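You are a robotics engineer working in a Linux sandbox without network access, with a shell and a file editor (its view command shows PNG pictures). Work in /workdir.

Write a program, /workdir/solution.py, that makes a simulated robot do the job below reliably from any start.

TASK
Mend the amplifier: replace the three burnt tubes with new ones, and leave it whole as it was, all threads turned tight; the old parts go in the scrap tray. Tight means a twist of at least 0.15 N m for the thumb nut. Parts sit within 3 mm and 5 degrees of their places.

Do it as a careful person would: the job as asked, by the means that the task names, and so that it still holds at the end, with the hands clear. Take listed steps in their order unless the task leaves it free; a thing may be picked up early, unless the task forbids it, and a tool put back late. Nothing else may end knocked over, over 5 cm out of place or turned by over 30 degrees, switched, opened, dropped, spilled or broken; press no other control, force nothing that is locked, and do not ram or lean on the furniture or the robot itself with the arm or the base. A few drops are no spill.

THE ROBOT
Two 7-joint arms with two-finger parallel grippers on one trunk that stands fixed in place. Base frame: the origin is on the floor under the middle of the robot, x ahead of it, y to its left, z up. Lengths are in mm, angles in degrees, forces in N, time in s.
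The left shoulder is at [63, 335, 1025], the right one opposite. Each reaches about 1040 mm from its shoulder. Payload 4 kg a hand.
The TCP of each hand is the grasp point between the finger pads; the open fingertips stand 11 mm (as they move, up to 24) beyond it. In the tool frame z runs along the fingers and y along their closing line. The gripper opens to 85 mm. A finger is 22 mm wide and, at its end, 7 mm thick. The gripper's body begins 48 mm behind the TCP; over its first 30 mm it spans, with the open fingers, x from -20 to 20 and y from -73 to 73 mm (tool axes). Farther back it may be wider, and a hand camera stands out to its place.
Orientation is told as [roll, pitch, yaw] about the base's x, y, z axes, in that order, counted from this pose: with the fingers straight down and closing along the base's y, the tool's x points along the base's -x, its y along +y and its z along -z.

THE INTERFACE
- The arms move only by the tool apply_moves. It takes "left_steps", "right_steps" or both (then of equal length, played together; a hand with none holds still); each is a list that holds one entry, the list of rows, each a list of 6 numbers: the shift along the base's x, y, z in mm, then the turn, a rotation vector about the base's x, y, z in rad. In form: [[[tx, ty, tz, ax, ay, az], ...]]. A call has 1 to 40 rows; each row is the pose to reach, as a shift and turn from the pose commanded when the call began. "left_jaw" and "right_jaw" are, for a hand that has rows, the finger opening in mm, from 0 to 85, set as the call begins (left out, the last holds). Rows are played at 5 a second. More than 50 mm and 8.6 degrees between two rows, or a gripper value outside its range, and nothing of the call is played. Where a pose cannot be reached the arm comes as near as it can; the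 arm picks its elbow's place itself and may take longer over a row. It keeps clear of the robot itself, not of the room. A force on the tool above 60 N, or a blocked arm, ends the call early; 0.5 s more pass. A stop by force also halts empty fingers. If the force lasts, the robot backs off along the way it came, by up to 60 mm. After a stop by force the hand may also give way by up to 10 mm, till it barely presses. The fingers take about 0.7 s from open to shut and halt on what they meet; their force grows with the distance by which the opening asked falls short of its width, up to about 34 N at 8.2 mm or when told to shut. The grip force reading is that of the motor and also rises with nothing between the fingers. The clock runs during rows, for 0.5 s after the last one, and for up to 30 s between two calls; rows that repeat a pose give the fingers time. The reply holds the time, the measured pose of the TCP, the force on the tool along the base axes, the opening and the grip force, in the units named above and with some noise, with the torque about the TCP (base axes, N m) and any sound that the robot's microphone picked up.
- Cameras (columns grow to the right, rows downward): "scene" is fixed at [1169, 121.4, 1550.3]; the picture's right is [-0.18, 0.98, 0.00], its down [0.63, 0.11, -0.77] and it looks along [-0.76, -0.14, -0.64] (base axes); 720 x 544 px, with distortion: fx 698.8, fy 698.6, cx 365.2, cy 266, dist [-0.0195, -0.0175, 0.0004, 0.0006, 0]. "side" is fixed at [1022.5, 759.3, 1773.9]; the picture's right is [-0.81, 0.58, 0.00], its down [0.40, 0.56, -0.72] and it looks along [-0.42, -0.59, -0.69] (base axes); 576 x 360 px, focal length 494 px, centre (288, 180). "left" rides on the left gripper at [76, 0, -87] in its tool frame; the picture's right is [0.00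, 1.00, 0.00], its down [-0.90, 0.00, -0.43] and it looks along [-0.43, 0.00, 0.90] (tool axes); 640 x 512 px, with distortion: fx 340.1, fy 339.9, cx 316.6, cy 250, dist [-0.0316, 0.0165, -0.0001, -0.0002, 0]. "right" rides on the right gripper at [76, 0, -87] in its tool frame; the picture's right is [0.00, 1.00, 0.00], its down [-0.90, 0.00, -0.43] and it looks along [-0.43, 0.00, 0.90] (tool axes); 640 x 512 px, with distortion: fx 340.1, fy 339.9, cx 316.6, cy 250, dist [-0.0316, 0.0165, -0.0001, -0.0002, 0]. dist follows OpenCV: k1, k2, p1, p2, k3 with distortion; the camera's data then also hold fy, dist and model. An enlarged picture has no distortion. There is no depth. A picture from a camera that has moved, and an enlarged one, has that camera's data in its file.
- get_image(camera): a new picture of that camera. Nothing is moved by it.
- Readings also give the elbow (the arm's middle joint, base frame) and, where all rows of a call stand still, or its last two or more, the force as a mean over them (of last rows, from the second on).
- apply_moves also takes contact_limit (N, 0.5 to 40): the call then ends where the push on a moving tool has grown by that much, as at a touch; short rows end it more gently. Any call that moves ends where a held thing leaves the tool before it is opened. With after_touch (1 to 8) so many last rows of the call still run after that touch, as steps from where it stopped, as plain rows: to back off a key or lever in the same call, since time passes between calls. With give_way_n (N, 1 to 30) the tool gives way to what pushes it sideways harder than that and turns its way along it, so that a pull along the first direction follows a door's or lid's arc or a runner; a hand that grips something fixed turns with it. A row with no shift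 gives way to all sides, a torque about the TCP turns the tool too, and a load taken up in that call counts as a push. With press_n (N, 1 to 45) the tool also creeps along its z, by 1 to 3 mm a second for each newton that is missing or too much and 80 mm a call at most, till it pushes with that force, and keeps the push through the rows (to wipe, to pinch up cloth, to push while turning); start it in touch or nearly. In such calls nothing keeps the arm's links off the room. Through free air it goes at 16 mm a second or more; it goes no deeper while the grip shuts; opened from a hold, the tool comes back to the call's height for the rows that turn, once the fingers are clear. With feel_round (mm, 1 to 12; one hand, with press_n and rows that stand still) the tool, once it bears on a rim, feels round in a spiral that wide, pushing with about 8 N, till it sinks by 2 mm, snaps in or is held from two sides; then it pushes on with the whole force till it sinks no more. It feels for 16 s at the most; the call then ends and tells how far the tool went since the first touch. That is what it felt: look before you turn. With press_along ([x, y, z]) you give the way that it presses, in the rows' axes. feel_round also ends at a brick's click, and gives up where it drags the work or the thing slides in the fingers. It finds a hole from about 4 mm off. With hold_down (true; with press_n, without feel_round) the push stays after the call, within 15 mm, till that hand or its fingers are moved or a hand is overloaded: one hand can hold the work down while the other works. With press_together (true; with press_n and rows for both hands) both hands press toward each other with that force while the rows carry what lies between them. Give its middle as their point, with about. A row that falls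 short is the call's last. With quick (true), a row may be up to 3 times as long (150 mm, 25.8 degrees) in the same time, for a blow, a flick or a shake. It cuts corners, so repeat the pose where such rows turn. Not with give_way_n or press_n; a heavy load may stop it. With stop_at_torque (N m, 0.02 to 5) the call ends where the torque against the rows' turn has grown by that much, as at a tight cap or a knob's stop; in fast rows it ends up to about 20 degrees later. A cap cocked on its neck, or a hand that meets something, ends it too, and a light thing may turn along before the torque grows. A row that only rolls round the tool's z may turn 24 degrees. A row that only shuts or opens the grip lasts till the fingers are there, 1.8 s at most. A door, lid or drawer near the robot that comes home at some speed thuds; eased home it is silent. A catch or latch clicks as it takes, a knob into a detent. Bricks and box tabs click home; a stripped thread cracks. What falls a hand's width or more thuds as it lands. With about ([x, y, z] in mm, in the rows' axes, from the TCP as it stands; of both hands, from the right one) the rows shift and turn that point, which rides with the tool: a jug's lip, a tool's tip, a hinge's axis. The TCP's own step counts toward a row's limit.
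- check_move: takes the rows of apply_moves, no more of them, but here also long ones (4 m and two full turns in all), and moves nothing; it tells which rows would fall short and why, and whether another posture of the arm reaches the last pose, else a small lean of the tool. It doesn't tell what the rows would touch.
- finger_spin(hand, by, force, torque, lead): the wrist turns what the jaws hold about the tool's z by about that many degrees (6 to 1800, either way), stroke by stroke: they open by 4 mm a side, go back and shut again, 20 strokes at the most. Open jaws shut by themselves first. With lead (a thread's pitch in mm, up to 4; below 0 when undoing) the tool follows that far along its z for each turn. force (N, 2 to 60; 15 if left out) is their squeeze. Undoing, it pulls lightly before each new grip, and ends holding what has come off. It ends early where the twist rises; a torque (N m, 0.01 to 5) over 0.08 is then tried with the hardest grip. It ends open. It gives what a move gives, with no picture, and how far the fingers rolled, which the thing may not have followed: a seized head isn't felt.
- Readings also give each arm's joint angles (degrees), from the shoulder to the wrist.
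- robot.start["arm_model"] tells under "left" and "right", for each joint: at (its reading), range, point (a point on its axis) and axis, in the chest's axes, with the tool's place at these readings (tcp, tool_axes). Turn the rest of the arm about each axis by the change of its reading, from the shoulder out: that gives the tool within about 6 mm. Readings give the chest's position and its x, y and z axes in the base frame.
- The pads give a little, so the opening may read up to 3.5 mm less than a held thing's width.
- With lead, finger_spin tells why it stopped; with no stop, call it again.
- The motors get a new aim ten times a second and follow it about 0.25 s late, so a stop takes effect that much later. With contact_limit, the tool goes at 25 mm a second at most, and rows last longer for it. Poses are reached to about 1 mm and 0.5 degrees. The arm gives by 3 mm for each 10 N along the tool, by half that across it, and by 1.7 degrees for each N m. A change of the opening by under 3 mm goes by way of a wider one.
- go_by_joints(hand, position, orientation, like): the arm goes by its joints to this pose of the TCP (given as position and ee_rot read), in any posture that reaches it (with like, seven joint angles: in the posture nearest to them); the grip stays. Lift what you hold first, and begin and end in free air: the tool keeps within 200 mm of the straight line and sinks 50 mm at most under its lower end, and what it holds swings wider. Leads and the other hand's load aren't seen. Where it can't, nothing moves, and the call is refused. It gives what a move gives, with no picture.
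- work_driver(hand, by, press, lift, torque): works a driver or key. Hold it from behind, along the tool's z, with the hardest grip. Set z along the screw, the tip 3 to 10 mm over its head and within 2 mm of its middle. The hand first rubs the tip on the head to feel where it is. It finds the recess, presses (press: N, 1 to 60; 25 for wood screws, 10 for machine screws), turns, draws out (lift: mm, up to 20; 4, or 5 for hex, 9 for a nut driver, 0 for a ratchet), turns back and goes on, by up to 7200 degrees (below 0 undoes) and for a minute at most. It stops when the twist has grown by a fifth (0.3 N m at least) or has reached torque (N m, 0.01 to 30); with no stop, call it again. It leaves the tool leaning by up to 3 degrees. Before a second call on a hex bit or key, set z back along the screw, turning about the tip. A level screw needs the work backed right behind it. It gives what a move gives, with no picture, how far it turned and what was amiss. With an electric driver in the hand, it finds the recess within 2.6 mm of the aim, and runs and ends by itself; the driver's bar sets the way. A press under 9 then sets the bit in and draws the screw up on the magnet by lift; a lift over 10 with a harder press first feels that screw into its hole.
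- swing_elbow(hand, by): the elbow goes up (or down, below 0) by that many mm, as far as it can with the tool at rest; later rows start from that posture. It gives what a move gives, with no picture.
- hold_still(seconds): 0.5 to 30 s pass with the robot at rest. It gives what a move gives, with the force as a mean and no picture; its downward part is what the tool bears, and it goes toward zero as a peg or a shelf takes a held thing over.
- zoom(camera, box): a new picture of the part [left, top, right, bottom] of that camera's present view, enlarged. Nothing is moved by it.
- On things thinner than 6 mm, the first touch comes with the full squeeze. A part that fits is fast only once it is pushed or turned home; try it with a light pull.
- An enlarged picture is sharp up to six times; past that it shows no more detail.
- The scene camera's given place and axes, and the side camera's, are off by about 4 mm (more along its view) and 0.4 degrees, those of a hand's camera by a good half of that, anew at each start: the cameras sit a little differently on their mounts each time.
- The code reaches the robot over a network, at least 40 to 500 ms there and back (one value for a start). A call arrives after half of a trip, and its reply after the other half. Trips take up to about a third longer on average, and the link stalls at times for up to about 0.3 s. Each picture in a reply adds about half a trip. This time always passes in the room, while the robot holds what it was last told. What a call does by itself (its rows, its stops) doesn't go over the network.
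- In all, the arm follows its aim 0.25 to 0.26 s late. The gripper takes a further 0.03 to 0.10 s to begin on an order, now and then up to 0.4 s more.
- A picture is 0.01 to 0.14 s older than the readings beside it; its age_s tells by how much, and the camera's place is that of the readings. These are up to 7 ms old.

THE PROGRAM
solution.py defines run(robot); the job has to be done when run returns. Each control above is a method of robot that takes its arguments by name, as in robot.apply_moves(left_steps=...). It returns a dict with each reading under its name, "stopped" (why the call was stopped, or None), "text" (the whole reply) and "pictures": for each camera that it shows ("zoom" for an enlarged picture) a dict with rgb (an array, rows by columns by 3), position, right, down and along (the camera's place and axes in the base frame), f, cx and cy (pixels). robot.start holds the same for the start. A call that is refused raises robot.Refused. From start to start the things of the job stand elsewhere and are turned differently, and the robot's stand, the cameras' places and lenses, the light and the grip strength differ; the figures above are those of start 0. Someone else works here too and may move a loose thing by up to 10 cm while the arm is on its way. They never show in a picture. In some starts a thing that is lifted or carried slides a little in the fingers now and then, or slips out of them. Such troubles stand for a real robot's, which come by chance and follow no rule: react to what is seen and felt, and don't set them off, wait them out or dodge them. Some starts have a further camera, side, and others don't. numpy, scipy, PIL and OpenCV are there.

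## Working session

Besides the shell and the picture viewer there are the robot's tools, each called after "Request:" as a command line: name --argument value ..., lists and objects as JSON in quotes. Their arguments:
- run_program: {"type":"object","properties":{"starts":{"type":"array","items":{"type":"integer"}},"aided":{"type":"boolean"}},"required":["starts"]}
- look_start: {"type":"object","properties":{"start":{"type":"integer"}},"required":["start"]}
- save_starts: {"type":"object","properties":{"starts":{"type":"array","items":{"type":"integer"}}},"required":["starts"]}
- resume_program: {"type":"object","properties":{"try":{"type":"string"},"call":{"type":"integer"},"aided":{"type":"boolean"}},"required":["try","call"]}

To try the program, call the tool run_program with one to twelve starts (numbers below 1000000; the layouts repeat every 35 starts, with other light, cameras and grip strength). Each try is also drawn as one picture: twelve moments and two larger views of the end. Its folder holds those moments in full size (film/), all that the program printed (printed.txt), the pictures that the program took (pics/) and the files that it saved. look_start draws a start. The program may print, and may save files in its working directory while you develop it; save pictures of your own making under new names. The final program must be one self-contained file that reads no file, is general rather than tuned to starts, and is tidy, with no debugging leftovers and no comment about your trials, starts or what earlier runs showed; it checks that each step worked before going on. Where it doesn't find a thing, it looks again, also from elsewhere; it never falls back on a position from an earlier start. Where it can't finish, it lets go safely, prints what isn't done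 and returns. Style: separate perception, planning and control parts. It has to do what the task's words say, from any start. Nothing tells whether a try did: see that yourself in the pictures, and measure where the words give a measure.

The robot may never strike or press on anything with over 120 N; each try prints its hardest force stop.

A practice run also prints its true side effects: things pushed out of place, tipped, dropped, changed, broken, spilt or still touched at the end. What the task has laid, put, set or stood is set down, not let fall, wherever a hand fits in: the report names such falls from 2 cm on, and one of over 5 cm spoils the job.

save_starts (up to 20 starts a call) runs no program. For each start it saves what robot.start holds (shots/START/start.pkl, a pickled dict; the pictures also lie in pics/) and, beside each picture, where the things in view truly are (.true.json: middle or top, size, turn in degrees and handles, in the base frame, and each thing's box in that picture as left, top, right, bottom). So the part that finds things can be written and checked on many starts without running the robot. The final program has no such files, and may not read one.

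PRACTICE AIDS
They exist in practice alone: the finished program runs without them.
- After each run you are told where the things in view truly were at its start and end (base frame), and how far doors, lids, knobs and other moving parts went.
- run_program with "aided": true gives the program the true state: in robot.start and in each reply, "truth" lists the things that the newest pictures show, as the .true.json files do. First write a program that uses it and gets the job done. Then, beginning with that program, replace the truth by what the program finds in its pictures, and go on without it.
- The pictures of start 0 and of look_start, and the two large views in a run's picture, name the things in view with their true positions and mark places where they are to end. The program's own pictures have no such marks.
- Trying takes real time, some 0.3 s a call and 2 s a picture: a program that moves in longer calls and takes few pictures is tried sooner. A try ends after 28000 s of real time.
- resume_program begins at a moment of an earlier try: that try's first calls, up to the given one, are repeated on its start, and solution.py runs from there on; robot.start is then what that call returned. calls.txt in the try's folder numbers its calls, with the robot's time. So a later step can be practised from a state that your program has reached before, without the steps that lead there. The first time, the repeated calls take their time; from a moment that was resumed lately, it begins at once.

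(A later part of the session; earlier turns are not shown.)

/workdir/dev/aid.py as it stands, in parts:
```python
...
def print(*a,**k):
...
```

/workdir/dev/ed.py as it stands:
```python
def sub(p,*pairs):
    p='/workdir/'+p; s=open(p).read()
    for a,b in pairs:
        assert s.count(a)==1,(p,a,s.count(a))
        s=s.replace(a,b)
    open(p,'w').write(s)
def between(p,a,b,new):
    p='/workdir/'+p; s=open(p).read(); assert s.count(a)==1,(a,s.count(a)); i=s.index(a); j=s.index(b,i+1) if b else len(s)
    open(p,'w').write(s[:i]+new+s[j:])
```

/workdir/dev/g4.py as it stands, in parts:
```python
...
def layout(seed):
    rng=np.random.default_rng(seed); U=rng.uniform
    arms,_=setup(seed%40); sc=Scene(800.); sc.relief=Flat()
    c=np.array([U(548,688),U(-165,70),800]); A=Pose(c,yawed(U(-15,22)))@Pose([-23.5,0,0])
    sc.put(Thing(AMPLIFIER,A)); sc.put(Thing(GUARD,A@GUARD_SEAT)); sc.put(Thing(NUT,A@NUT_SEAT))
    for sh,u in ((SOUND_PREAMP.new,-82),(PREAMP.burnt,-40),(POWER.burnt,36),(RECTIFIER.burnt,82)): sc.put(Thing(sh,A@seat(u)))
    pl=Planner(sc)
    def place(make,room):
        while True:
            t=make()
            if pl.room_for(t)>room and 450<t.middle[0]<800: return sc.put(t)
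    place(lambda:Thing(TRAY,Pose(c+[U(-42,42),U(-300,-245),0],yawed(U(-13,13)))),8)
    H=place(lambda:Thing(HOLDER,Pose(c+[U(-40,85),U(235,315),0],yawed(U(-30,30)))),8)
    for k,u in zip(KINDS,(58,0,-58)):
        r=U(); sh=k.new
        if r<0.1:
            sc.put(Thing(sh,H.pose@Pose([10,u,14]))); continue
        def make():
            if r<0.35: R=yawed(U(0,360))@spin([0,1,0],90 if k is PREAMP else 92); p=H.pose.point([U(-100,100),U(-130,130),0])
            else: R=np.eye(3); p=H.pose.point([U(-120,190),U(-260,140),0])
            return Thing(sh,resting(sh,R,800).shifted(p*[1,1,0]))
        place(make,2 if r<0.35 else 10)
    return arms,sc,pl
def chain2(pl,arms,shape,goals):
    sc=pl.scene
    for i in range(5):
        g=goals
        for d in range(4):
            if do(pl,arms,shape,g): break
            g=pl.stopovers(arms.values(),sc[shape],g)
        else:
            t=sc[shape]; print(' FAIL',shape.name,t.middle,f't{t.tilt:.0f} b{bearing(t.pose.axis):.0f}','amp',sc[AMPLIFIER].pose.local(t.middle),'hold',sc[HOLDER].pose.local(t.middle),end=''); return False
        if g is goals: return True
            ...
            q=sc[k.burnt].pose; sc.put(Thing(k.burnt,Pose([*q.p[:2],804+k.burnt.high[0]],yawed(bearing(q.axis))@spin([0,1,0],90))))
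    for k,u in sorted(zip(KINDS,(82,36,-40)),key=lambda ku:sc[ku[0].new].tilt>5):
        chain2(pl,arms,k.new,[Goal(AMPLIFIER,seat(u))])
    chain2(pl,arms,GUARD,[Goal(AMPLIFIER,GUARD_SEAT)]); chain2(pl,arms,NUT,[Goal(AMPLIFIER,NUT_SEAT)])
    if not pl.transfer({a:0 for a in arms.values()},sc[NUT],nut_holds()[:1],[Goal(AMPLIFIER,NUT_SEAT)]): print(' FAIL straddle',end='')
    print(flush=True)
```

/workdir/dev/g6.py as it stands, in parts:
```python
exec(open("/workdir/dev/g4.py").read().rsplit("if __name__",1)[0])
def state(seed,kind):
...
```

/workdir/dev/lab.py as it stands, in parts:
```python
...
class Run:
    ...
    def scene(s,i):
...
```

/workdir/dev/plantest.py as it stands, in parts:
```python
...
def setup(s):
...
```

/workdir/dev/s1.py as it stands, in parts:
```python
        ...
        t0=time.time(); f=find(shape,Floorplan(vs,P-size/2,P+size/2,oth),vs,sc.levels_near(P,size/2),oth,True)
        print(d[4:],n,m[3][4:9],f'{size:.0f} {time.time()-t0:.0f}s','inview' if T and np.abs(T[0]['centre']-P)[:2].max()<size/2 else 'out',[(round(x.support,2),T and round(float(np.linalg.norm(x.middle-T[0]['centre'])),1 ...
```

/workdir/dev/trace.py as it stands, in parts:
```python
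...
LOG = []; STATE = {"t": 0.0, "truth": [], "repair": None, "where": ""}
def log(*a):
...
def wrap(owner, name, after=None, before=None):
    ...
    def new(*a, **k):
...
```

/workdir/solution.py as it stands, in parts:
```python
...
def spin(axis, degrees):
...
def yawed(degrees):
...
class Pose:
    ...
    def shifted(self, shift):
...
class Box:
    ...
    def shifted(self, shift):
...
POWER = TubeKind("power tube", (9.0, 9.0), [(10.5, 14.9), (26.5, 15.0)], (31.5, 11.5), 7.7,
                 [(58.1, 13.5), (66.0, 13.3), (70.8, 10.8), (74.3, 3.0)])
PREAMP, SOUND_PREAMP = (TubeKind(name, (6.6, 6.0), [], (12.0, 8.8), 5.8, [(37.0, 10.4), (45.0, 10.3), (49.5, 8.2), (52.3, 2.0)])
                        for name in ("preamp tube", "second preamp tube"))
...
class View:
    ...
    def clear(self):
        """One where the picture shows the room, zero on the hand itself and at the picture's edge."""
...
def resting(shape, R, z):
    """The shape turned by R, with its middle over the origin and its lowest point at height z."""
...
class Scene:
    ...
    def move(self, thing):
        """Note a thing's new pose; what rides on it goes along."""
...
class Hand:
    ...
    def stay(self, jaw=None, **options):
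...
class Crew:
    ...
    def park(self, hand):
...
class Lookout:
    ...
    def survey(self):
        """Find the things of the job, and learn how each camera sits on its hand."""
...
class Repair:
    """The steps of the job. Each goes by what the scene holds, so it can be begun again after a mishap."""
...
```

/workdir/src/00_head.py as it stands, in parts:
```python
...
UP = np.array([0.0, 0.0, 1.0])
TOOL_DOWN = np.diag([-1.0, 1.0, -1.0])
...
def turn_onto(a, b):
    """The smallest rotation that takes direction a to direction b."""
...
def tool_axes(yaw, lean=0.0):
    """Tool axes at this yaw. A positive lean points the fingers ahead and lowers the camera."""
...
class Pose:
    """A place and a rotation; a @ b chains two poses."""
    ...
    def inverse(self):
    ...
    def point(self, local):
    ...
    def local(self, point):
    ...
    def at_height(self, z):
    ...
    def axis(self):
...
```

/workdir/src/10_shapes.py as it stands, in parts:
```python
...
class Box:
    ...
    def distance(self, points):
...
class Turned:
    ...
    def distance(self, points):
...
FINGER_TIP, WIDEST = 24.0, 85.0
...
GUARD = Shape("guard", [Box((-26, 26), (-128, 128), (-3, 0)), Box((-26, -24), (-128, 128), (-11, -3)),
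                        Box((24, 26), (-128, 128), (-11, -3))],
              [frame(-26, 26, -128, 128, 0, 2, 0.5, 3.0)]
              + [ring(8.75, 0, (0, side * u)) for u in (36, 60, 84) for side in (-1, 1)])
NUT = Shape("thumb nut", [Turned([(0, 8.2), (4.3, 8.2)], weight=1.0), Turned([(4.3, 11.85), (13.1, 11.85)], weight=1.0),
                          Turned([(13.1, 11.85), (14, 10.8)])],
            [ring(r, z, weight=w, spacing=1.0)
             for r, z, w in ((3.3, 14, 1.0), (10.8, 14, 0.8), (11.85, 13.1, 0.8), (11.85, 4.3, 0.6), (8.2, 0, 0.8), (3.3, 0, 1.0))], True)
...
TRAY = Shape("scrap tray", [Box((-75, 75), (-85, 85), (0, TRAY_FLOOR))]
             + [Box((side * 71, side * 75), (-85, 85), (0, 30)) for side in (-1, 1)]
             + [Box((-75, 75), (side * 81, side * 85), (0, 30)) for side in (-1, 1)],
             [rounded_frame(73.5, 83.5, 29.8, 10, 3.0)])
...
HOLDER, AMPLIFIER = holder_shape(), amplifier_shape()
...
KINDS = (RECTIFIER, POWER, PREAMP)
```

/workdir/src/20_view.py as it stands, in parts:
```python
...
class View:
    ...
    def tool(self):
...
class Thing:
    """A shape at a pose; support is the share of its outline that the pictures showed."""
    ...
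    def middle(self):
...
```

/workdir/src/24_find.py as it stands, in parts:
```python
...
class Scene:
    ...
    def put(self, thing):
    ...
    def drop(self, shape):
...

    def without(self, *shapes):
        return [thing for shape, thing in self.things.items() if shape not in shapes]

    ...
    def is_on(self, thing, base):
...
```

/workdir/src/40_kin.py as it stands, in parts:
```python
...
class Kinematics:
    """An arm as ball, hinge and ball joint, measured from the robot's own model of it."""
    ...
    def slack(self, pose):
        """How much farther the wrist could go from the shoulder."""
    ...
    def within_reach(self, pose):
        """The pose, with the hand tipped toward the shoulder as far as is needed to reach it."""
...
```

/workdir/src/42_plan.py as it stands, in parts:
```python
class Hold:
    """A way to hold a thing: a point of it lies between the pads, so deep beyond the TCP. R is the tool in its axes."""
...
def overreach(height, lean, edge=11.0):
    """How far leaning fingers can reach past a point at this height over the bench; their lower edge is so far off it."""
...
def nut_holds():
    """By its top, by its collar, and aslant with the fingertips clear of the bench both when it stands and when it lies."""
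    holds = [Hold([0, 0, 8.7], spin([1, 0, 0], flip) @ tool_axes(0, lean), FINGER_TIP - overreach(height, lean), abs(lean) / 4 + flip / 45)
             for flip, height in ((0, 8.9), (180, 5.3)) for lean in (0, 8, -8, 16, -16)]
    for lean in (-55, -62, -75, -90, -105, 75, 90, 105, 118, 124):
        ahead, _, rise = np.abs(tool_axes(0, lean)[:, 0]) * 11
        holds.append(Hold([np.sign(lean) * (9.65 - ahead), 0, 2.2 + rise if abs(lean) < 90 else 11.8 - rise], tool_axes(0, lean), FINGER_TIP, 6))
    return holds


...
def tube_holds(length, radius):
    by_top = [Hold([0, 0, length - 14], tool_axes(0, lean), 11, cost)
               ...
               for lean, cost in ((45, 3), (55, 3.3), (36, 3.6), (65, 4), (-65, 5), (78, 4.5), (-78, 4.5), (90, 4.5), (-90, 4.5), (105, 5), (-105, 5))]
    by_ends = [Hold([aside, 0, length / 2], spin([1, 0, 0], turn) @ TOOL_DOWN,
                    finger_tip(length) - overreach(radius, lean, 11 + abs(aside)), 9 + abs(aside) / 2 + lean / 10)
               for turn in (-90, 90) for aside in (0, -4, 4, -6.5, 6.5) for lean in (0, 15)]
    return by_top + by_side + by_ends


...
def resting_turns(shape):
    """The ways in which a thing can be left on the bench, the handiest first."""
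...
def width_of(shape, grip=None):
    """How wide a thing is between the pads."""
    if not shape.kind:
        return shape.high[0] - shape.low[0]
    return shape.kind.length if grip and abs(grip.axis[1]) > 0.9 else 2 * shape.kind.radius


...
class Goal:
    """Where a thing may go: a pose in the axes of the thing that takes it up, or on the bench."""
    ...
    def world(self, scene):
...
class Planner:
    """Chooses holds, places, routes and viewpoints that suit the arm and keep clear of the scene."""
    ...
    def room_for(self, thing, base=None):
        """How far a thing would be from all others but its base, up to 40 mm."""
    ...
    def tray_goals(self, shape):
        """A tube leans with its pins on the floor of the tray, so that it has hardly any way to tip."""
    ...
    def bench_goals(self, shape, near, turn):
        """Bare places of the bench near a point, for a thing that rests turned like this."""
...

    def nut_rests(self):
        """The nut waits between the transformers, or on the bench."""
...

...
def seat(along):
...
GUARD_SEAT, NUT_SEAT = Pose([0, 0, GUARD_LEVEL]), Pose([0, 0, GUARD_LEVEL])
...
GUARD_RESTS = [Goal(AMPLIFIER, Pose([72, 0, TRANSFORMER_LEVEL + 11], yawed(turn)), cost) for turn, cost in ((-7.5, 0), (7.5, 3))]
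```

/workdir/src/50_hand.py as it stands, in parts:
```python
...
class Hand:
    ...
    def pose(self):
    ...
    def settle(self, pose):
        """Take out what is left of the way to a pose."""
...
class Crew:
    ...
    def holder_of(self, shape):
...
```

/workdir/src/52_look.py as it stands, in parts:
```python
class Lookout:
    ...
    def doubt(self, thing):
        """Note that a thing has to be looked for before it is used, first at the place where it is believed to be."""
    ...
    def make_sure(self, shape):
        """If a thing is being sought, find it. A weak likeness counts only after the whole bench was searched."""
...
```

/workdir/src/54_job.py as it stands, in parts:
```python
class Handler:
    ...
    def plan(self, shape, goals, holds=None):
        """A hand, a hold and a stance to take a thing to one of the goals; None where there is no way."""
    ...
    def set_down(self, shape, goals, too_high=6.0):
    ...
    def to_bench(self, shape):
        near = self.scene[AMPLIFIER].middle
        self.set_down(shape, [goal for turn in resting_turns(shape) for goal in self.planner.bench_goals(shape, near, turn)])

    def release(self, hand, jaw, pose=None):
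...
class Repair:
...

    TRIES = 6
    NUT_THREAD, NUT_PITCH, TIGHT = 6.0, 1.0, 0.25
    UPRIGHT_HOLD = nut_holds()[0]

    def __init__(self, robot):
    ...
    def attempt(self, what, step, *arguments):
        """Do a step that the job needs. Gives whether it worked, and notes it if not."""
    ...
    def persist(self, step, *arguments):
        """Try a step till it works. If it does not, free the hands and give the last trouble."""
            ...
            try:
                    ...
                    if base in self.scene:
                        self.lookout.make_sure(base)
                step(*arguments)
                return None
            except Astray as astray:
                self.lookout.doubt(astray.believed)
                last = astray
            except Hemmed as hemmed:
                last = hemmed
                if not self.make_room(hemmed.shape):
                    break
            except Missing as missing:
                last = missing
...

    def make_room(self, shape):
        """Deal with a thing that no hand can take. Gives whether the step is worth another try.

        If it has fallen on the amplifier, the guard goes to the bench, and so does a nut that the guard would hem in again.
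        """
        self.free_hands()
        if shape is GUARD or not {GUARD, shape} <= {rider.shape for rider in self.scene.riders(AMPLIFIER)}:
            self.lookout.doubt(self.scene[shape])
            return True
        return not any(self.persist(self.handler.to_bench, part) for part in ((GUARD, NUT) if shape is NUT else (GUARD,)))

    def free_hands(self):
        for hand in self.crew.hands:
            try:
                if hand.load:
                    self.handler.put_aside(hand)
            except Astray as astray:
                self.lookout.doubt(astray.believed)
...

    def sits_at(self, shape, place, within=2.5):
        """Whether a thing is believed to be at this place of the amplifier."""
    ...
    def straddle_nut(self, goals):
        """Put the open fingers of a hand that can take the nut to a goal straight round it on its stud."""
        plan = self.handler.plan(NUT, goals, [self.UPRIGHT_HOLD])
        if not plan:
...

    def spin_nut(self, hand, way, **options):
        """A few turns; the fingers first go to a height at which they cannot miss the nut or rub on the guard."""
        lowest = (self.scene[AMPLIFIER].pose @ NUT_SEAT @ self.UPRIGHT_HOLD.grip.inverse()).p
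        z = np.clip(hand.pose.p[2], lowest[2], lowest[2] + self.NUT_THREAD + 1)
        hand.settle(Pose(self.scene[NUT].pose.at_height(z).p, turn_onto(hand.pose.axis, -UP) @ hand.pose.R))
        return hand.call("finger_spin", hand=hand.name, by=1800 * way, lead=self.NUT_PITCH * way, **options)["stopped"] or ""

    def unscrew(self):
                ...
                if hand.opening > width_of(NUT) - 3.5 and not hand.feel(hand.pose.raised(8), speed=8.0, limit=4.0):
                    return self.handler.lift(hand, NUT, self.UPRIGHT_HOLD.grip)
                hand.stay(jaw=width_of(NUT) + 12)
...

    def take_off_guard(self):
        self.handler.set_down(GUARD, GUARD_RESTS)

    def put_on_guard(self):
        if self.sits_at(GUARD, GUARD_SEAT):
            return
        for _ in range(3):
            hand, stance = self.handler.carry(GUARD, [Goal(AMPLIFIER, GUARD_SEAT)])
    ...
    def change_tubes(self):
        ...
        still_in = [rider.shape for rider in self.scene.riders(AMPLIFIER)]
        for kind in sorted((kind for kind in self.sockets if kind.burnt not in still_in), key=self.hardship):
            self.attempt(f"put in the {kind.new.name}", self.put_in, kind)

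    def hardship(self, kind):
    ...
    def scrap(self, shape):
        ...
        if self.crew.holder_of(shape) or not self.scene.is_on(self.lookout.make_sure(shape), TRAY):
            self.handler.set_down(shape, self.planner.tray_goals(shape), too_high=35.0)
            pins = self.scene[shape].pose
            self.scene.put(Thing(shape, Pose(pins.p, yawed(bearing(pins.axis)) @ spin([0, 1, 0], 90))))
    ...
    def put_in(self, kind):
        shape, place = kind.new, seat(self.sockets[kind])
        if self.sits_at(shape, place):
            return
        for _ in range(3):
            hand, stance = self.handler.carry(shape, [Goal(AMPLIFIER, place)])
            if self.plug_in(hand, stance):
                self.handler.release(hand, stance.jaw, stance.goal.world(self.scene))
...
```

```bash
cd /workdir && mkdir -p backup && cp -r src backup/src_024 && python - <<'EOF'
import sys; sys.path.insert(0,'dev')
from ed import *
sub('src/42_plan.py',
('''    by_ends = [Hold(''','''    elsewhere = [Hold([0, 0, along], tool_axes(0, lean), FINGER_TIP - min(overreach(radius, 90 - abs(lean)), past), cost + 6 / past)
                 for along, cost in ((0.53 * length, 6), (radius + 3, 7), (length - 11, 7))
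                 for lean, past in ((90, 10), (90, 4), (68, 4), (112, 4)) for lean in (lean, -lean)]
    by_ends = [Hold('''),
('''    return by_top + by_side + by_ends''','''    return by_top + by_side + elsewhere + by_ends'''),
('''    if not shape.kind:
        return shape.high[0] - shape.low[0]
    return shape.kind.length if grip and abs(grip.axis[1]) > 0.9 else 2 * shape.kind.radius
''','''    if shape.kind and grip and abs(grip.axis[1]) > 0.9:
        return shape.kind.length
    by_glass = shape.kind and (not grip or grip.local([0, 0, FINGER_TIP - 8])[2] > 0.4 * shape.kind.length)
    return 2 * (shape.kind.radius if by_glass else shape.high[0])
'''),
('''    def nut_rests(self):''','''    def bench_rests(self, shape):
        """Bare places of the bench beside the amplifier, for all the ways in which a thing can rest."""
        near = self.scene[AMPLIFIER].pose.point([-40, 160, 0])
        return [goal for turn in resting_turns(shape) for goal in self.bench_goals(shape, near, turn)]

    def nut_rests(self):'''))
sub('src/24_find.py',
('''    def without(self, *shapes):''','''    @contextlib.contextmanager
    def supposing(self, shape, pose):
        """For a while, the scene as it would be with a thing at this pose, or without the thing."""
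        things, self.things = self.things, {thing.shape: thing for thing in self.without(shape)}
        if pose:
            self.put(Thing(shape, pose))
        try:
            yield
        finally:
            self.things = things

    def without(self, *shapes):'''))
sub('src/54_job.py',
('''        near = self.scene[AMPLIFIER].middle
        self.set_down(shape, [goal for turn in resting_turns(shape) for goal in self.planner.bench_goals(shape, near, turn)])
''','''        self.set_down(shape, self.planner.bench_rests(shape))
'''),
('''                        self.lookout.make_sure(base)
                step(*arguments)
''','''                        self.lookout.make_sure(base)
                if isinstance(last, Hemmed):
                    self.make_room(last.shape)
                step(*arguments)
'''),
('''            except Hemmed as hemmed:
                last = hemmed
                if not self.make_room(hemmed.shape):
                    break
''',''),
('''    def take_off_guard(self):
        self.handler.set_down(GUARD, GUARD_RESTS)
''','''    def take_off_guard(self):
        if self.crew.holder_of(GUARD) or self.covers_tubes(self.lookout.make_sure(GUARD)):
            self.handler.set_down(GUARD, GUARD_RESTS)

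    def covers_tubes(self, guard):
        return self.scene.is_on(guard, AMPLIFIER) and self.scene[AMPLIFIER].pose.local(guard.middle)[0] < 60
'''),
('''        for kind in sorted((kind for kind in self.sockets if kind.burnt not in still_in), key=self.hardship):
            self.attempt(f"put in the {kind.new.name}", self.put_in, kind)
''','''        due = sorted((kind for kind in self.sockets if kind.burnt not in still_in), key=self.hardship)
        put_off = [kind for kind in due if self.persist(self.put_in, kind)]
        for kind in put_off:
            self.attempt(f"put in the {kind.new.name}", self.put_in, kind)
'''),
('''            self.handler.set_down(shape, self.planner.tray_goals(shape), too_high=35.0)
''','''            self.take_off_guard()
            self.handler.set_down(shape, self.planner.tray_goals(shape), too_high=35.0)
'''),
('''        if self.sits_at(shape, place):
            return
        for _ in range(3):
''','''        if self.sits_at(shape, place):
            return
        self.take_off_guard()
        for _ in range(3):
'''))
between('src/54_job.py','    def make_room(self, shape):','    def free_hands(self):','''    def make_room(self, shape):
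        """If it is the guard that keeps the hands from a thing, move the guard, and take the thing to a free place."""
        def free_with(guard_pose):
            with self.scene.supposing(GUARD, guard_pose):
                return self.handler.plan(shape, self.planner.bench_rests(shape))

        self.free_hands()
        thing = self.lookout.make_sure(shape)
        if shape is GUARD or free_with(self.lookout.make_sure(GUARD).pose) or not free_with(None):
            return self.lookout.doubt(thing)
        if free_with(self.scene[AMPLIFIER].pose @ GUARD_SEAT):
            self.put_on_guard()
        else:
            self.handler.to_bench(GUARD)
        self.handler.to_bench(shape)

''')
sub('dev/g4.py',
('''        place(make,2 if r<0.35 else 10)
''','''        while True:
            t=place(make,1 if r<0.35 else 5)
            if r<0.35 or sc[AMPLIFIER].distance(t.middle[None],99.)[0]>33: break
'''),
('''            t=sc[shape]; print(' FAIL',''','''            if shape.kind and i==0:
                with sc.supposing(GUARD,sc[AMPLIFIER].pose@GUARD_SEAT):
                    ok=do(pl,arms,shape,pl.bench_rests(shape)); t=sc[shape]
                if ok: sc.put(t); print(' ROOM',end=''); continue
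            t=sc[shape]; print(' FAIL' if loud else ' fail','''),
('def chain2(pl,arms,shape,goals):','def chain2(pl,arms,shape,goals,loud=True):'),
('''    for k,u in sorted(zip(KINDS,(82,36,-40)),key=lambda ku:sc[ku[0].new].tilt>5):
        chain2(pl,arms,k.new,[Goal(AMPLIFIER,seat(u))])
''','''    for k,u in [(k,u) for k,u in sorted(zip(KINDS,(82,36,-40)),key=lambda ku:sc[ku[0].new].tilt>5) if not chain2(pl,arms,k.new,[Goal(AMPLIFIER,seat(u))],False)]:
        if chain2(pl,arms,k.new,[Goal(AMPLIFIER,seat(u))]) is None: print(' FAIL loop',end='')
'''))
EOF
cat > dev/fails.sh <<'EOF'
grep -ho "^[0-9]* \[[^]]*\]\|FAIL[^[]*\[[^]]*\][^[]*\[[^]]*\][^[]*\[[^]]*\]\|FAIL straddle\|FAIL loop" /tmp/a.txt /tmp/b.txt | grep -B1 FAIL; wc -l /tmp/a.txt /tmp/b.txt; grep -c ROOM /tmp/a.txt /tmp/b.txt; grep -A8 Traceback /tmp/a.txt /tmp/b.txt
EOF
export OMP_NUM_THREADS=1 OPENBLAS_NUM_THREADS=1
(timeout 1700 python dev/g4.py "range(100,400,2)" > /tmp/a.txt 2>&1 & timeout 1700 python dev/g4.py "range(101,400,2)" > /tmp/b.txt 2>&1; wait); sh dev/fails.sh
```

```text
Still running in the background as job /tmp/bash_jobs.1000/dc3b158832e0 (pid 2212).
```

```bash
cd /workdir && cat > dev/scramble.py <<'EOF'


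# ---------------- fresh layouts and moved things, development only
import os
def lain(yaw, tilt=92): return yawed(yaw) @ spin([0, 1, 0], tilt)
SCRAMBLE = {
 1: [(PREAMP, AMPLIFIER, [140, 80], np.eye(3))],
 23: [(POWER, AMPLIFIER, [143, 60], np.eye(3))],
}
SHIFT = {}
plain_run = run
def run(robot):
    s = int(os.getcwd().split("start")[-1])
    if s in SCRAMBLE:
        r = STATE["repair"] = Repair(robot)
        r.lookout.survey()
        for kind, base, xy, R in SCRAMBLE[s]:
            b = r.scene[base].pose
            pose = resting(kind.new, b.R @ R, r.scene.level).shifted(b.point([*xy, 0]) * [1, 1, 0])
            log("SCRAMBLE", kind.name, pose.p, r.persist(r.handler.set_down, kind.new, [Goal(None, pose)]))
        for hand in r.crew.hands:
            r.crew.park(hand); hand.stay(jaw=85)
        robot.start.update(r.crew.left.readings)
        LOG.clear(); log("BEGIN")
    def shift(result, lookout):
        for shape, by in SHIFT.get(s, []):
            t = lookout.scene[shape]
            lookout.scene.move(Thing(shape, t.pose.shifted([*by, 0]), t.support))
            if shape in lookout.sought: lookout.sought[shape] = [lookout.scene[shape]]
            log("INJECT shift", shape.name)
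    wrap(Lookout, "survey", shift)
    plain_run(robot)
EOF
sed -i 's|^\*) cat|scramble) cat src/*.py dev/trace.py dev/scramble.py > solution.py;;\n*) cat|' build.sh; cat build.sh
```

```text
#!/bin/sh
cd /workdir
case "$1" in
dev) cat src/*.py dev/trace.py > solution.py;;
fault) cat src/*.py dev/trace.py dev/faults.py > solution.py;;
scramble) cat src/*.py dev/trace.py dev/scramble.py > solution.py;;
*) cat src/*.py > solution.py;;
esac
python -c "import solution" && wc -l solution.py
```

```bash
cd /workdir; cat /tmp/bash_jobs.1000/dc3b158832e0/stdout /tmp/bash_jobs.1000/dc3b158832e0/stderr | cut -c1-200
```

```text
208 [658.  -2.]
FAIL straddle
--
280 [665.   1.]
FAIL straddle
--
294 [615. -42.]
FAIL new preamp tube [758.75 207.75 810.4 ] t90 b138 amp [179.41 225.78  10.4 ] hold [ 56.89 -34.69  10.4 ]
--
318 [660.   6.]
FAIL straddle
--
119 [659.   1.]
FAIL straddle
--
311 [546. -36.]
FAIL new preamp tube [649.38  87.76 810.4 ] t90 b113 amp [121.14 106.76  10.4 ] hold [  36.15 -115.75   10.4 ]
  136 /tmp/a.txt
  132 /tmp/b.txt
  268 total
/tmp/a.txt:2
/tmp/b.txt:2
```

```bash
cd /workdir && cat > dev/g7.py <<'EOF'
exec(open("/workdir/dev/g4.py").read().rsplit("if __name__",1)[0])
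rows=[]
for s in range(40):
    arms,sc=setup(s); tool=sc[NUT].pose@nut_holds()[0].grip.inverse()
    rows.append((round(max(a.slack(tool) for a in arms.values()),1),s,tool.p.round(),arms['right'].shoulder.round(1)))
for r in sorted(rows,key=lambda r:r[0])[:8]: print(*r)
print(np.ptp([r[3] for r in rows],axis=0))
a=arms['right']; print(a.upper,a.fore,a.hand,a.limits)
for x in (640,650,660,670,680):
    print(x,[round(a.slack(Pose([x,y,971],TOOL_DOWN)),1) for y in (-60,-40,-20,0)],[round(a.slack(Pose([x,0,971],tool_axes(30,l))),1) for l in (1,2,3,4)])
EOF
python dev/g7.py | sed 's/np.float64//g'; grep "finger_spin\| at thumb" runs/024_start719/log.txt | cut -c1-260
```

```text
33.2 33 [654. -56. 970.] [  59.9 -330.1 1024.8]
33.4 19 [652. -52. 970.] [  59.8 -330.  1024.9]
38.7 37 [631. -24. 970.] [  59.9 -330.2 1024.6]
38.9 2 [631. -23. 970.] [  60.1 -330.  1024.9]
39.3 34 [621.  -6. 970.] [  60.  -329.9 1024.7]
47.6 10 [ 661. -115.  970.] [  59.6 -330.2 1024.8]
48.2 12 [623. -30. 970.] [  59.9 -330.2 1024.8]
56.3 35 [602. -10. 970.] [  59.8 -330.  1024.8]
[0.5 0.4 0.4]
420.75374 314.44590000000005 309.50008077543373 [[-175.  175.]
 [-126.  126.]
 [-175.  175.]
 [   2.  145.]
 [-175.  175.]
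 [-117.  117.]
 [-175.  175.]]
640 [(46.0), (37.9), (29.4), (20.4)] [(25.4), (30.5), (35.6), (40.8)]
650 [(37.6), (29.6), (21.1), (12.2)] [(17.3), (22.4), (27.5), (32.7)]
660 [(29.1), (21.2), (12.9), (4.1)] [(9.1), (14.2), (19.4), (24.5)]
670 [(20.6), (12.8), (4.5), (-4.2)] [(0.9), (6.0), (11.1), (16.3)]
680 [(12.0), (4.3), (-3.8), (-12.5)] [(-7.4), (-2.3), (2.9), (8.0)]
158  at thumb nut right [652.2 -52.6 969.6] [ 25.  54.   0.  35.  -0.  91. 149.]
228    finger_spin right ['fingers rolled: -730.0']  [650.8 -51.9 971.4] 35.6
298    finger_spin right ['fingers rolled: -720.0']  [650.3 -52.3 974.9] 35.6
367    finger_spin right ['fingers rolled: -730.0'] it has come off its thread and is still held [650.4 -52.2 982.2] 24.2
986  at thumb nut right [580.6  84.3 827.3] [ 27.  60. -36.  58.  40.  66. 119.]
1015  at thumb nut right [650.3 -52.1 975.3] [ 16.  58. -37.  33.  31.  96. 138.]
1080    finger_spin right ['fingers rolled: 1030.0']  [649.2 -52.8 973.6] 35.6
1153    finger_spin right ['fingers rolled: 900.0']  [650.4 -52.5 970. ] 35.6
1192    finger_spin right ['fingers rolled: 244.0'] the twist at the wrist rose to the torque asked for [649.8 -52.9 969.8] 36.0
```

```bash
cd /workdir && python - <<'EOF'
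import sys; sys.path.insert(0,'dev')
from ed import *
sub('src/42_plan.py',
('''for lean in (0, 8, -8, 16, -16)]''','''for lean in (0, 3, -3, 8, -8, 16, -16)]'''),
('''    elsewhere = [Hold([0, 0, along], tool_axes(0, lean), FINGER_TIP - min(overreach(radius, 90 - abs(lean)), past), cost + 6 / past)
                 for along, cost in ((0.53 * length, 6), (radius + 3, 7), (length - 11, 7))
                 for lean, past in ((90, 10), (90, 4), (68, 4), (112, 4)) for lean in (lean, -lean)]
''','''    elsewhere = [Hold([0, 0, along], tool_axes(0, side * lean), FINGER_TIP - min(overreach(radius, 90 - lean), past), cost + 6 / past)
                 for along, cost in ((0.53 * length, 6), (radius + 3, 7), (length - 11, 7))
                 for lean, past in ((90, 10), (90, 4), (68, 4), (112, 4)) for side in (1, -1)]
'''))
sub('src/54_job.py',
('''    UPRIGHT_HOLD = nut_holds()[0]
''','''    NUT_HOLDS = nut_holds()[:3]
    NUT_GRIP = NUT_HOLDS[0].grip
'''),
('''goals, [self.UPRIGHT_HOLD])''','''goals, self.NUT_HOLDS)'''),
('''NUT_SEAT @ self.UPRIGHT_HOLD.grip.inverse()''','''NUT_SEAT @ self.NUT_GRIP.inverse()'''),
('''        hand.settle(Pose(self.scene[NUT].pose.at_height(z).p, turn_onto(hand.pose.axis, -UP) @ hand.pose.R))
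''','''        hand.settle(hand.arm.within_reach(Pose(self.scene[NUT].pose.at_height(z).p, turn_onto(hand.pose.axis, -UP) @ hand.pose.R)))
'''),
('''NUT, self.UPRIGHT_HOLD.grip)''','''NUT, self.NUT_GRIP)'''))
sub('dev/g4.py',('nut_holds()[:1]','nut_holds()[:3]'))
between('dev/scramble.py','SCRAMBLE = {','plain_run = ','''SCRAMBLE = {
 1: [(PREAMP, AMPLIFIER, [138, 70], np.eye(3))],
 25: [(POWER, AMPLIFIER, [25, 174], lain(-46))],
 32: [(POWER, HOLDER, [83, -29], lain(133)), (PREAMP, HOLDER, [70, 8], lain(149, 90))],
}
SHIFT = {19: [(TRAY, [50, -60]), (POWER.new, [-60, 60])], 33: [(AMPLIFIER, [-30, 45])]}
''')
sub('dev/scramble.py',('''    if s in SCRAMBLE:
''','''    if s == 19:
        plain_slack = Kinematics.slack
        Kinematics.slack = lambda self, pose: plain_slack(self, pose) - 32 * (self.outward < 0)
    if s in SCRAMBLE:
'''))
EOF
cat > /tmp/t.py <<'EOF'
exec(open("/workdir/dev/g4.py").read().rsplit("if __name__",1)[0])
exec(open('/workdir/dev/scramble.py').read().split('plain_run =')[0])
for s,moves in SCRAMBLE.items():
    arms,sc=setup(s); pl=Planner(sc); print(s,end=':')
    for kind,base,xy,R in moves:
        b=sc[base].pose; pose=resting(kind.new,b.R@R,800).shifted(b.point([*xy,0])*[1,1,0]); print(pose.p,pl.room_for(Thing(kind.new,pose)),end='')
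        chain2(pl,arms,kind.new,[Goal(None,pose)])
    print(); sc.put(Thing(GUARD,GUARD_RESTS[0].world(sc))); sc.drop(NUT)
    for k in KINDS: sc.drop(k.burnt)
    for k,u in zip(KINDS,(82,36,-40)): chain2(pl,arms,k.new,[Goal(AMPLIFIER,seat(u))])
    print()
EOF
export OMP_NUM_THREADS=1; (python /tmp/t.py > /tmp/a.txt 2>&1 & python dev/g4.py "[208,280,318,119]" > /tmp/b.txt 2>&1; wait); cat /tmp/a.txt; grep -c FAIL /tmp/b.txt; ./build.sh scramble
```

```text
1:[702.5  55.  800. ] 27.100000000000023 [newpre L h4 0.0/0.4 1s]
 [newrec L h12 0.0/0.2 0s] [newpow L h12 0.1/0.2 1s] [new pream NONE] [new pream NONE] [new pream NONE] [new pream NONE] [newpre L h4 0.4/1.9 1s] ROOM [newpre L h12 0.1/0.3 0s]
25:[523.24 182.16 815.92] 7.985141517785905 [new power NONE] [newpow L h45 0.7/1.4 1s] [newpow L h112 0.2/0.4 0s]
 [newrec L h12 0.0/0.2 0s] [new power NONE] [newpow L h112 0.3/8.8 1s] [newpow L h36 1.0/3.6 1s] [newpre L h12 0.1/0.3 0s]
32:[652.01 230.62 815.92] 13.321933241152811 [newpow L h55 1.0/1.0 0s][640.59 282.5  810.4 ] -5.582676958809806 [new pream NONE] [new pream NONE] [new pream NONE] [new pream NONE] [newpre L h12 0.0/2.1 1s] ROOM [new pream NONE] [new pream NONE] [new pream NONE] [new pream NONE] FAIL new preamp tube [652.   352.   826.15] t0 b0 amp [166.19 331.25  26.15] hold [97.73 64.76 26.15]
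 [newrec L h12 0.0/0.2 0s] [newpow L h78 0.3/13.0 2s] [newpre L h12 0.0/0.3 0s]
0
2475 solution.py
```

```bash
cd /workdir && sed -i 's/\[70, 8\], lain(149, 90)/[72, 24], lain(160, 90)/' dev/scramble.py && python /tmp/t.py | tail -2; ./build.sh scramble
```

```text
32:[652.01 230.62 815.92] 13.321933241152811 [newpow L h55 1.0/1.0 0s][646.52 302.58 810.4 ] 9.242997679797156 [new pream NONE] [newpre L h45 0.8/0.7 0s] [newpre L h90 0.0/2.0 0s]
 [newrec L h12 0.0/0.2 0s] [newpow L h55 2.9/11.9 2s] [newpre L h65 0.3/2.8 0s]
2475 solution.py
```

Request:
run_program --starts '[1,25,32,19,33]' --aided true

```text
start 1: the program ran to its end; ended at 1964 s after 838 calls; force stops 0; side effects: none; picture: runs/025_start1/film.png
truly, at the start (base frame, mm): headphone amplifier middle [588.0, -15.0, 880.0], turned -90.0 degrees; tube guard middle [564.0, -14.0, 938.0], turned -90.0 degrees; tube middle [681.0, 365.0, 839.0], turned 74.0 degrees; tube middle [634.0, 171.0, 851.0], turned -58.0 degrees; tube middle [509.0, 277.0, 826.0], turned -104.0 degrees; tube middle [564.0, -96.0, 879.0], turned -90.0 degrees; thumb nut middle [564.0, -14.0, 951.0], turned -90.0 degrees; burnt tube middle [565.0, 68.0, 892.0], turned -90.0 degrees; burnt tube middle [565.0, 22.0, 890.0], turned -90.0 degrees; burnt tube middle [564.0, -54.0, 879.0], turned -90.0 degrees; tamp scrap top [581.0, -261.0, 804.0], turned -97.0 degrees; tube holder middle [592.0, 241.0, 813.0], turned -83.0 degrees; scrap tray middle [581.0, -261.0, 815.0], turned -97.0 degrees; rechargeable battery middle [746.0, 118.0, 811.0], turned -89.0 degrees; rechargeable battery middle [746.0, 184.0, 811.0], turned -90.0 degrees
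truly, at the end (base frame, mm): headphone amplifier middle [588.0, -15.0, 880.0], turned -90.0 degrees; tube guard middle [565.0, -15.0, 938.0], turned -90.0 degrees; tube middle [565.0, 67.0, 892.0], turned 105.0 degrees; tube middle [564.0, 21.0, 890.0], turned 107.0 degrees; tube middle [564.0, -55.0, 879.0], turned 60.0 degrees; tube middle [564.0, -97.0, 879.0], turned -90.0 degrees; thumb nut middle [564.0, -15.0, 951.0], turned 64.0 degrees; burnt tube middle [628.0, -285.0, 820.0], turned -9.0 degrees; burnt tube middle [560.0, -224.0, 819.0], turned 83.0 degrees; burnt tube middle [547.0, -305.0, 815.0], turned 83.0 degrees; tamp scrap top [581.0, -261.0, 804.0], turned -97.0 degrees; scrap tray middle [581.0, -261.0, 815.0], turned -97.0 degrees; sponge middle [770.0, 680.0, 816.0], turned 180.0 degrees
truly, parts that move: test rig power switch turns from 0 (shut) to 24 (open) degrees: -0 at the start, -0 to -0 on the way, -0 at the end; test rig test button slides from 0 (shut) to 3 (open) mm: -0 at the start, -0 to -0 on the way, -0 at the end; test rig stop button slides from 0 (shut) to 3 (open) mm: -0 at the start, -0 to -0 on the way, -0 at the end; battery tester test button slides from 0 (shut) to 3 (open) mm: -0 at the start, -0 to -0 on the way, -0 at the end; tester cradle contact spring slides from 0 (shut) to 2 (open) mm: -0 at the start, -0 to -0 on the way, -0 at the end
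The amplifier is mended.

start 25: the program ran to its end; ended at 1780 s after 674 calls; force stops 0; side effects: none; picture: runs/025_start25/film.png
truly, at the start (base frame, mm): headphone amplifier middle [558.0, -17.0, 880.0], turned -87.0 degrees; tube guard middle [534.0, -18.0, 938.0], turned -87.0 degrees; tube middle [523.0, 282.0, 839.0], turned 154.0 degrees; tube middle [580.0, 155.0, 837.0], turned -5.0 degrees; tube middle [694.0, 291.0, 826.0], turned 14.0 degrees; tube middle [538.0, -100.0, 879.0], turned -87.0 degrees; thumb nut middle [534.0, -18.0, 951.0], turned -87.0 degrees; burnt tube middle [530.0, 63.0, 892.0], turned -87.0 degrees; burnt tube middle [532.0, 17.0, 890.0], turned -87.0 degrees; burnt tube middle [536.0, -58.0, 879.0], turned -87.0 degrees; tamp scrap top [558.0, -291.0, 804.0], turned -92.0 degrees; scrap tray middle [558.0, -291.0, 815.0], turned -92.0 degrees; tube holder middle [641.0, 296.0, 813.0], turned -75.0 degrees; rechargeable battery middle [746.0, 184.0, 811.0], turned -90.0 degrees; rechargeable battery middle [746.0, 118.0, 811.0], turned -89.0 degrees
truly, at the end (base frame, mm): headphone amplifier middle [558.0, -17.0, 880.0], turned -87.0 degrees; tube guard middle [533.0, -18.0, 938.0], turned -87.0 degrees; tube middle [530.0, 64.0, 892.0], turned -159.0 degrees; tube middle [532.0, 18.0, 890.0], turned 35.0 degrees; tube middle [536.0, -58.0, 879.0], turned 32.0 degrees; tube middle [538.0, -100.0, 879.0], turned -87.0 degrees; thumb nut middle [534.0, -18.0, 951.0], turned 65.0 degrees; burnt tube middle [501.0, -310.0, 819.0], turned -179.0 degrees; burnt tube middle [589.0, -284.0, 819.0], turned -3.0 degrees; burnt tube middle [532.0, -246.0, 815.0], turned 87.0 degrees; tamp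 scrap top [558.0, -291.0, 804.0], turned -92.0 degrees; scrap tray middle [558.0, -291.0, 815.0], turned -92.0 degrees; tube holder middle [641.0, 296.0, 813.0], turned -75.0 degrees
truly, parts that move: test rig test button slides from 0 (shut) to 3 (open) mm: -0 at the start, -0 to -0 on the way, -0 at the end; test rig stop button slides from 0 (shut) to 3 (open) mm: -0 at the start, -0 to -0 on the way, -0 at the end; test rig power switch turns from 0 (shut) to 24 (open) degrees: -0 at the start, -0 to -0 on the way, -0 at the end; battery tester test button slides from 0 (shut) to 3 (open) mm: -0 at the start, -0 to -0 on the way, -0 at the end; tester cradle contact spring slides from 0 (shut) to 2 (open) mm: -0 at the start, -0 to -0 on the way, -0 at the end
The amplifier is mended.

start 32: the program ran to its end; ended at 1610 s after 716 calls; force stops 0; side effects: none; picture: runs/025_start32/film.png
truly, at the start (base frame, mm): headphone amplifier middle [569.0, 1.0, 880.0], turned -80.0 degrees; tube guard middle [545.0, -4.0, 938.0], turned -80.0 degrees; tube middle [668.0, 206.0, 839.0], turned 5.0 degrees; tube middle [715.0, 248.0, 837.0], turned -88.0 degrees; tube middle [623.0, 377.0, 826.0], turned -39.0 degrees; tube middle [560.0, -84.0, 879.0], turned -80.0 degrees; thumb nut middle [545.0, -4.0, 951.0], turned -80.0 degrees; burnt tube middle [531.0, 77.0, 892.0], turned -80.0 degrees; burnt tube middle [539.0, 32.0, 890.0], turned -80.0 degrees; burnt tube middle [553.0, -43.0, 879.0], turned -80.0 degrees; tamp scrap top [545.0, -259.0, 804.0], turned -89.0 degrees; scrap tray middle [545.0, -259.0, 815.0], turned -89.0 degrees; tube holder middle [549.0, 296.0, 813.0], turned -95.0 degrees
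truly, at the end (base frame, mm): headphone amplifier middle [569.0, 1.0, 880.0], turned -80.0 degrees; tube guard middle [545.0, -4.0, 938.0], turned -79.0 degrees; tube middle [530.0, 77.0, 892.0], turned 150.0 degrees; tube middle [539.0, 32.0, 890.0], turned 44.0 degrees; tube middle [552.0, -43.0, 879.0], turned -29.0 degrees; tube middle [560.0, -84.0, 879.0], turned -80.0 degrees; thumb nut middle [545.0, -4.0, 951.0], turned 62.0 degrees; burnt tube middle [593.0, -277.0, 820.0], turned -169.0 degrees; burnt tube middle [502.0, -282.0, 819.0], turned 180.0 degrees; burnt tube middle [518.0, -215.0, 815.0], turned 91.0 degrees; tamp scrap top [546.0, -260.0, 804.0], turned -89.0 degrees; tube holder middle [549.0, 296.0, 813.0], turned -95.0 degrees; scrap tray middle [546.0, -260.0, 815.0], turned -89.0 degrees; sponge middle [770.0, 680.0, 816.0], turned 180.0 degrees
truly, parts that move: test rig test button slides from 0 (shut) to 3 (open) mm: -0 at the start, -0 to -0 on the way, -0 at the end; test rig power switch turns from 0 (shut) to 24 (open) degrees: -0 at the start, -0 to -0 on the way, -0 at the end; test rig stop button slides from 0 (shut) to 3 (open) mm: -0 at the start, -0 to -0 on the way, -0 at the end; battery tester test button slides from 0 (shut) to 3 (open) mm: -0 at the start, -0 to -0 on the way, -0 at the end; tester cradle contact spring slides from 0 (shut) to 2 (open) mm: -0 at the start, -0 to -0 on the way, -0 at the end
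The amplifier is mended.

start 19: the program ran to its end; ended at 1583 s after 648 calls; force stops 0; side effects: tamp nut on the floor; picture: runs/025_start19/film.png
truly, at the start (base frame, mm): headphone amplifier middle [675.0, -55.0, 880.0], turned -97.0 degrees; tube guard middle [651.0, -52.0, 938.0], turned -97.0 degrees; tube middle [648.0, 346.0, 839.0], turned 129.0 degrees; tube middle [659.0, 153.0, 851.0], turned -21.0 degrees; tube middle [794.0, 206.0, 826.0], turned 73.0 degrees; tube middle [641.0, -134.0, 879.0], turned -97.0 degrees; thumb nut middle [651.0, -52.0, 951.0], turned -97.0 degrees; burnt tube middle [660.0, 29.0, 892.0], turned -97.0 degrees; burnt tube middle [655.0, -17.0, 890.0], turned -97.0 degrees; burnt tube middle [646.0, -92.0, 879.0], turned -97.0 degrees; tamp scrap top [714.0, -330.0, 804.0], turned -86.0 degrees
truly, at the end (base frame, mm): headphone amplifier middle [674.0, -55.0, 880.0], turned -97.0 degrees; tube guard middle [650.0, -52.0, 938.0], turned -97.0 degrees; tube middle [660.0, 29.0, 892.0], turned 138.0 degrees; tube middle [655.0, -17.0, 890.0], turned -118.0 degrees; tube middle [646.0, -92.0, 879.0], turned 96.0 degrees; tube middle [641.0, -134.0, 879.0], turned -97.0 degrees; thumb nut middle [504.0, -24.0, 7.0], turned -72.0 degrees; burnt tube middle [694.0, -336.0, 820.0], turned 103.0 degrees; burnt tube middle [696.0, -383.0, 819.0], turned 96.0 degrees; burnt tube middle [682.0, -287.0, 815.0], turned 94.0 degrees; tamp scrap top [715.0, -330.0, 804.0], turned -86.0 degrees
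truly, parts that move: battery tester test button slides from 0 (shut) to 3 (open) mm: -0 at the start, -0 to -0 on the way, -0 at the end; tester cradle contact spring slides from 0 (shut) to 2 (open) mm: -0 at the start, -0 to -0 on the way, -0 at the end; test rig power switch turns from 0 (shut) to 24 (open) degrees: -0 at the start, -0 to -0 on the way, -0 at the end; test rig test button slides from 0 (shut) to 3 (open) mm: -0 at the start, -0 to -0 on the way, -0 at the end; test rig stop button slides from 0 (shut) to 3 (open) mm: -0 at the start, -0 to -0 on the way, -0 at the end
Not done:
screw the thumb nut tight: no way was found to take hold of the thumb nut

start 33: the program ran to its end; ended at 499 s after 308 calls; force stops 0; side effects: none; picture: runs/025_start33/film.png
truly, at the start (base frame, mm): headphone amplifier middle [676.0, -48.0, 880.0], turned -69.0 degrees; tube guard middle [654.0, -57.0, 938.0], turned -69.0 degrees; tube middle [686.0, 282.0, 853.0], turned 137.0 degrees; tube middle [799.0, 195.0, 837.0], turned -76.0 degrees; tube middle [630.0, 236.0, 826.0], turned 128.0 degrees; tube middle [684.0, -133.0, 879.0], turned -69.0 degrees; thumb nut middle [654.0, -57.0, 951.0], turned -69.0 degrees; burnt tube middle [624.0, 20.0, 892.0], turned -69.0 degrees; burnt tube middle [641.0, -23.0, 890.0], turned -69.0 degrees; burnt tube middle [668.0, -94.0, 879.0], turned -69.0 degrees; tamp scrap top [671.0, -335.0, 804.0], turned -97.0 degrees; scrap tray middle [671.0, -335.0, 815.0], turned -97.0 degrees
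truly, at the end (base frame, mm): headphone amplifier middle [670.0, -47.0, 880.0], turned -71.0 degrees; tube guard middle [647.0, -55.0, 938.0], turned -71.0 degrees; tube middle [686.0, 282.0, 853.0], turned 137.0 degrees; tube middle [799.0, 195.0, 837.0], turned -76.0 degrees; tube middle [630.0, 236.0, 826.0], turned 128.0 degrees; tube middle [674.0, -132.0, 879.0], turned -71.0 degrees; thumb nut middle [647.0, -55.0, 951.0], turned -63.0 degrees; burnt tube middle [620.0, 23.0, 892.0], turned -71.0 degrees; burnt tube middle [635.0, -21.0, 890.0], turned -71.0 degrees; burnt tube middle [660.0, -92.0, 879.0], turned -71.0 degrees; tamp scrap top [671.0, -335.0, 804.0], turned -97.0 degrees; scrap tray middle [671.0, -335.0, 815.0], turned -97.0 degrees
truly, parts that move: battery tester test button slides from 0 (shut) to 3 (open) mm: -0 at the start, -0 to -0 on the way, -0 at the end; tester cradle contact spring slides from 0 (shut) to 2 (open) mm: -0 at the start, -0 to -0 on the way, -0 at the end
Not done:
take off the guard: the guard does not come free
put the guard back: the guard is not where it should be
```

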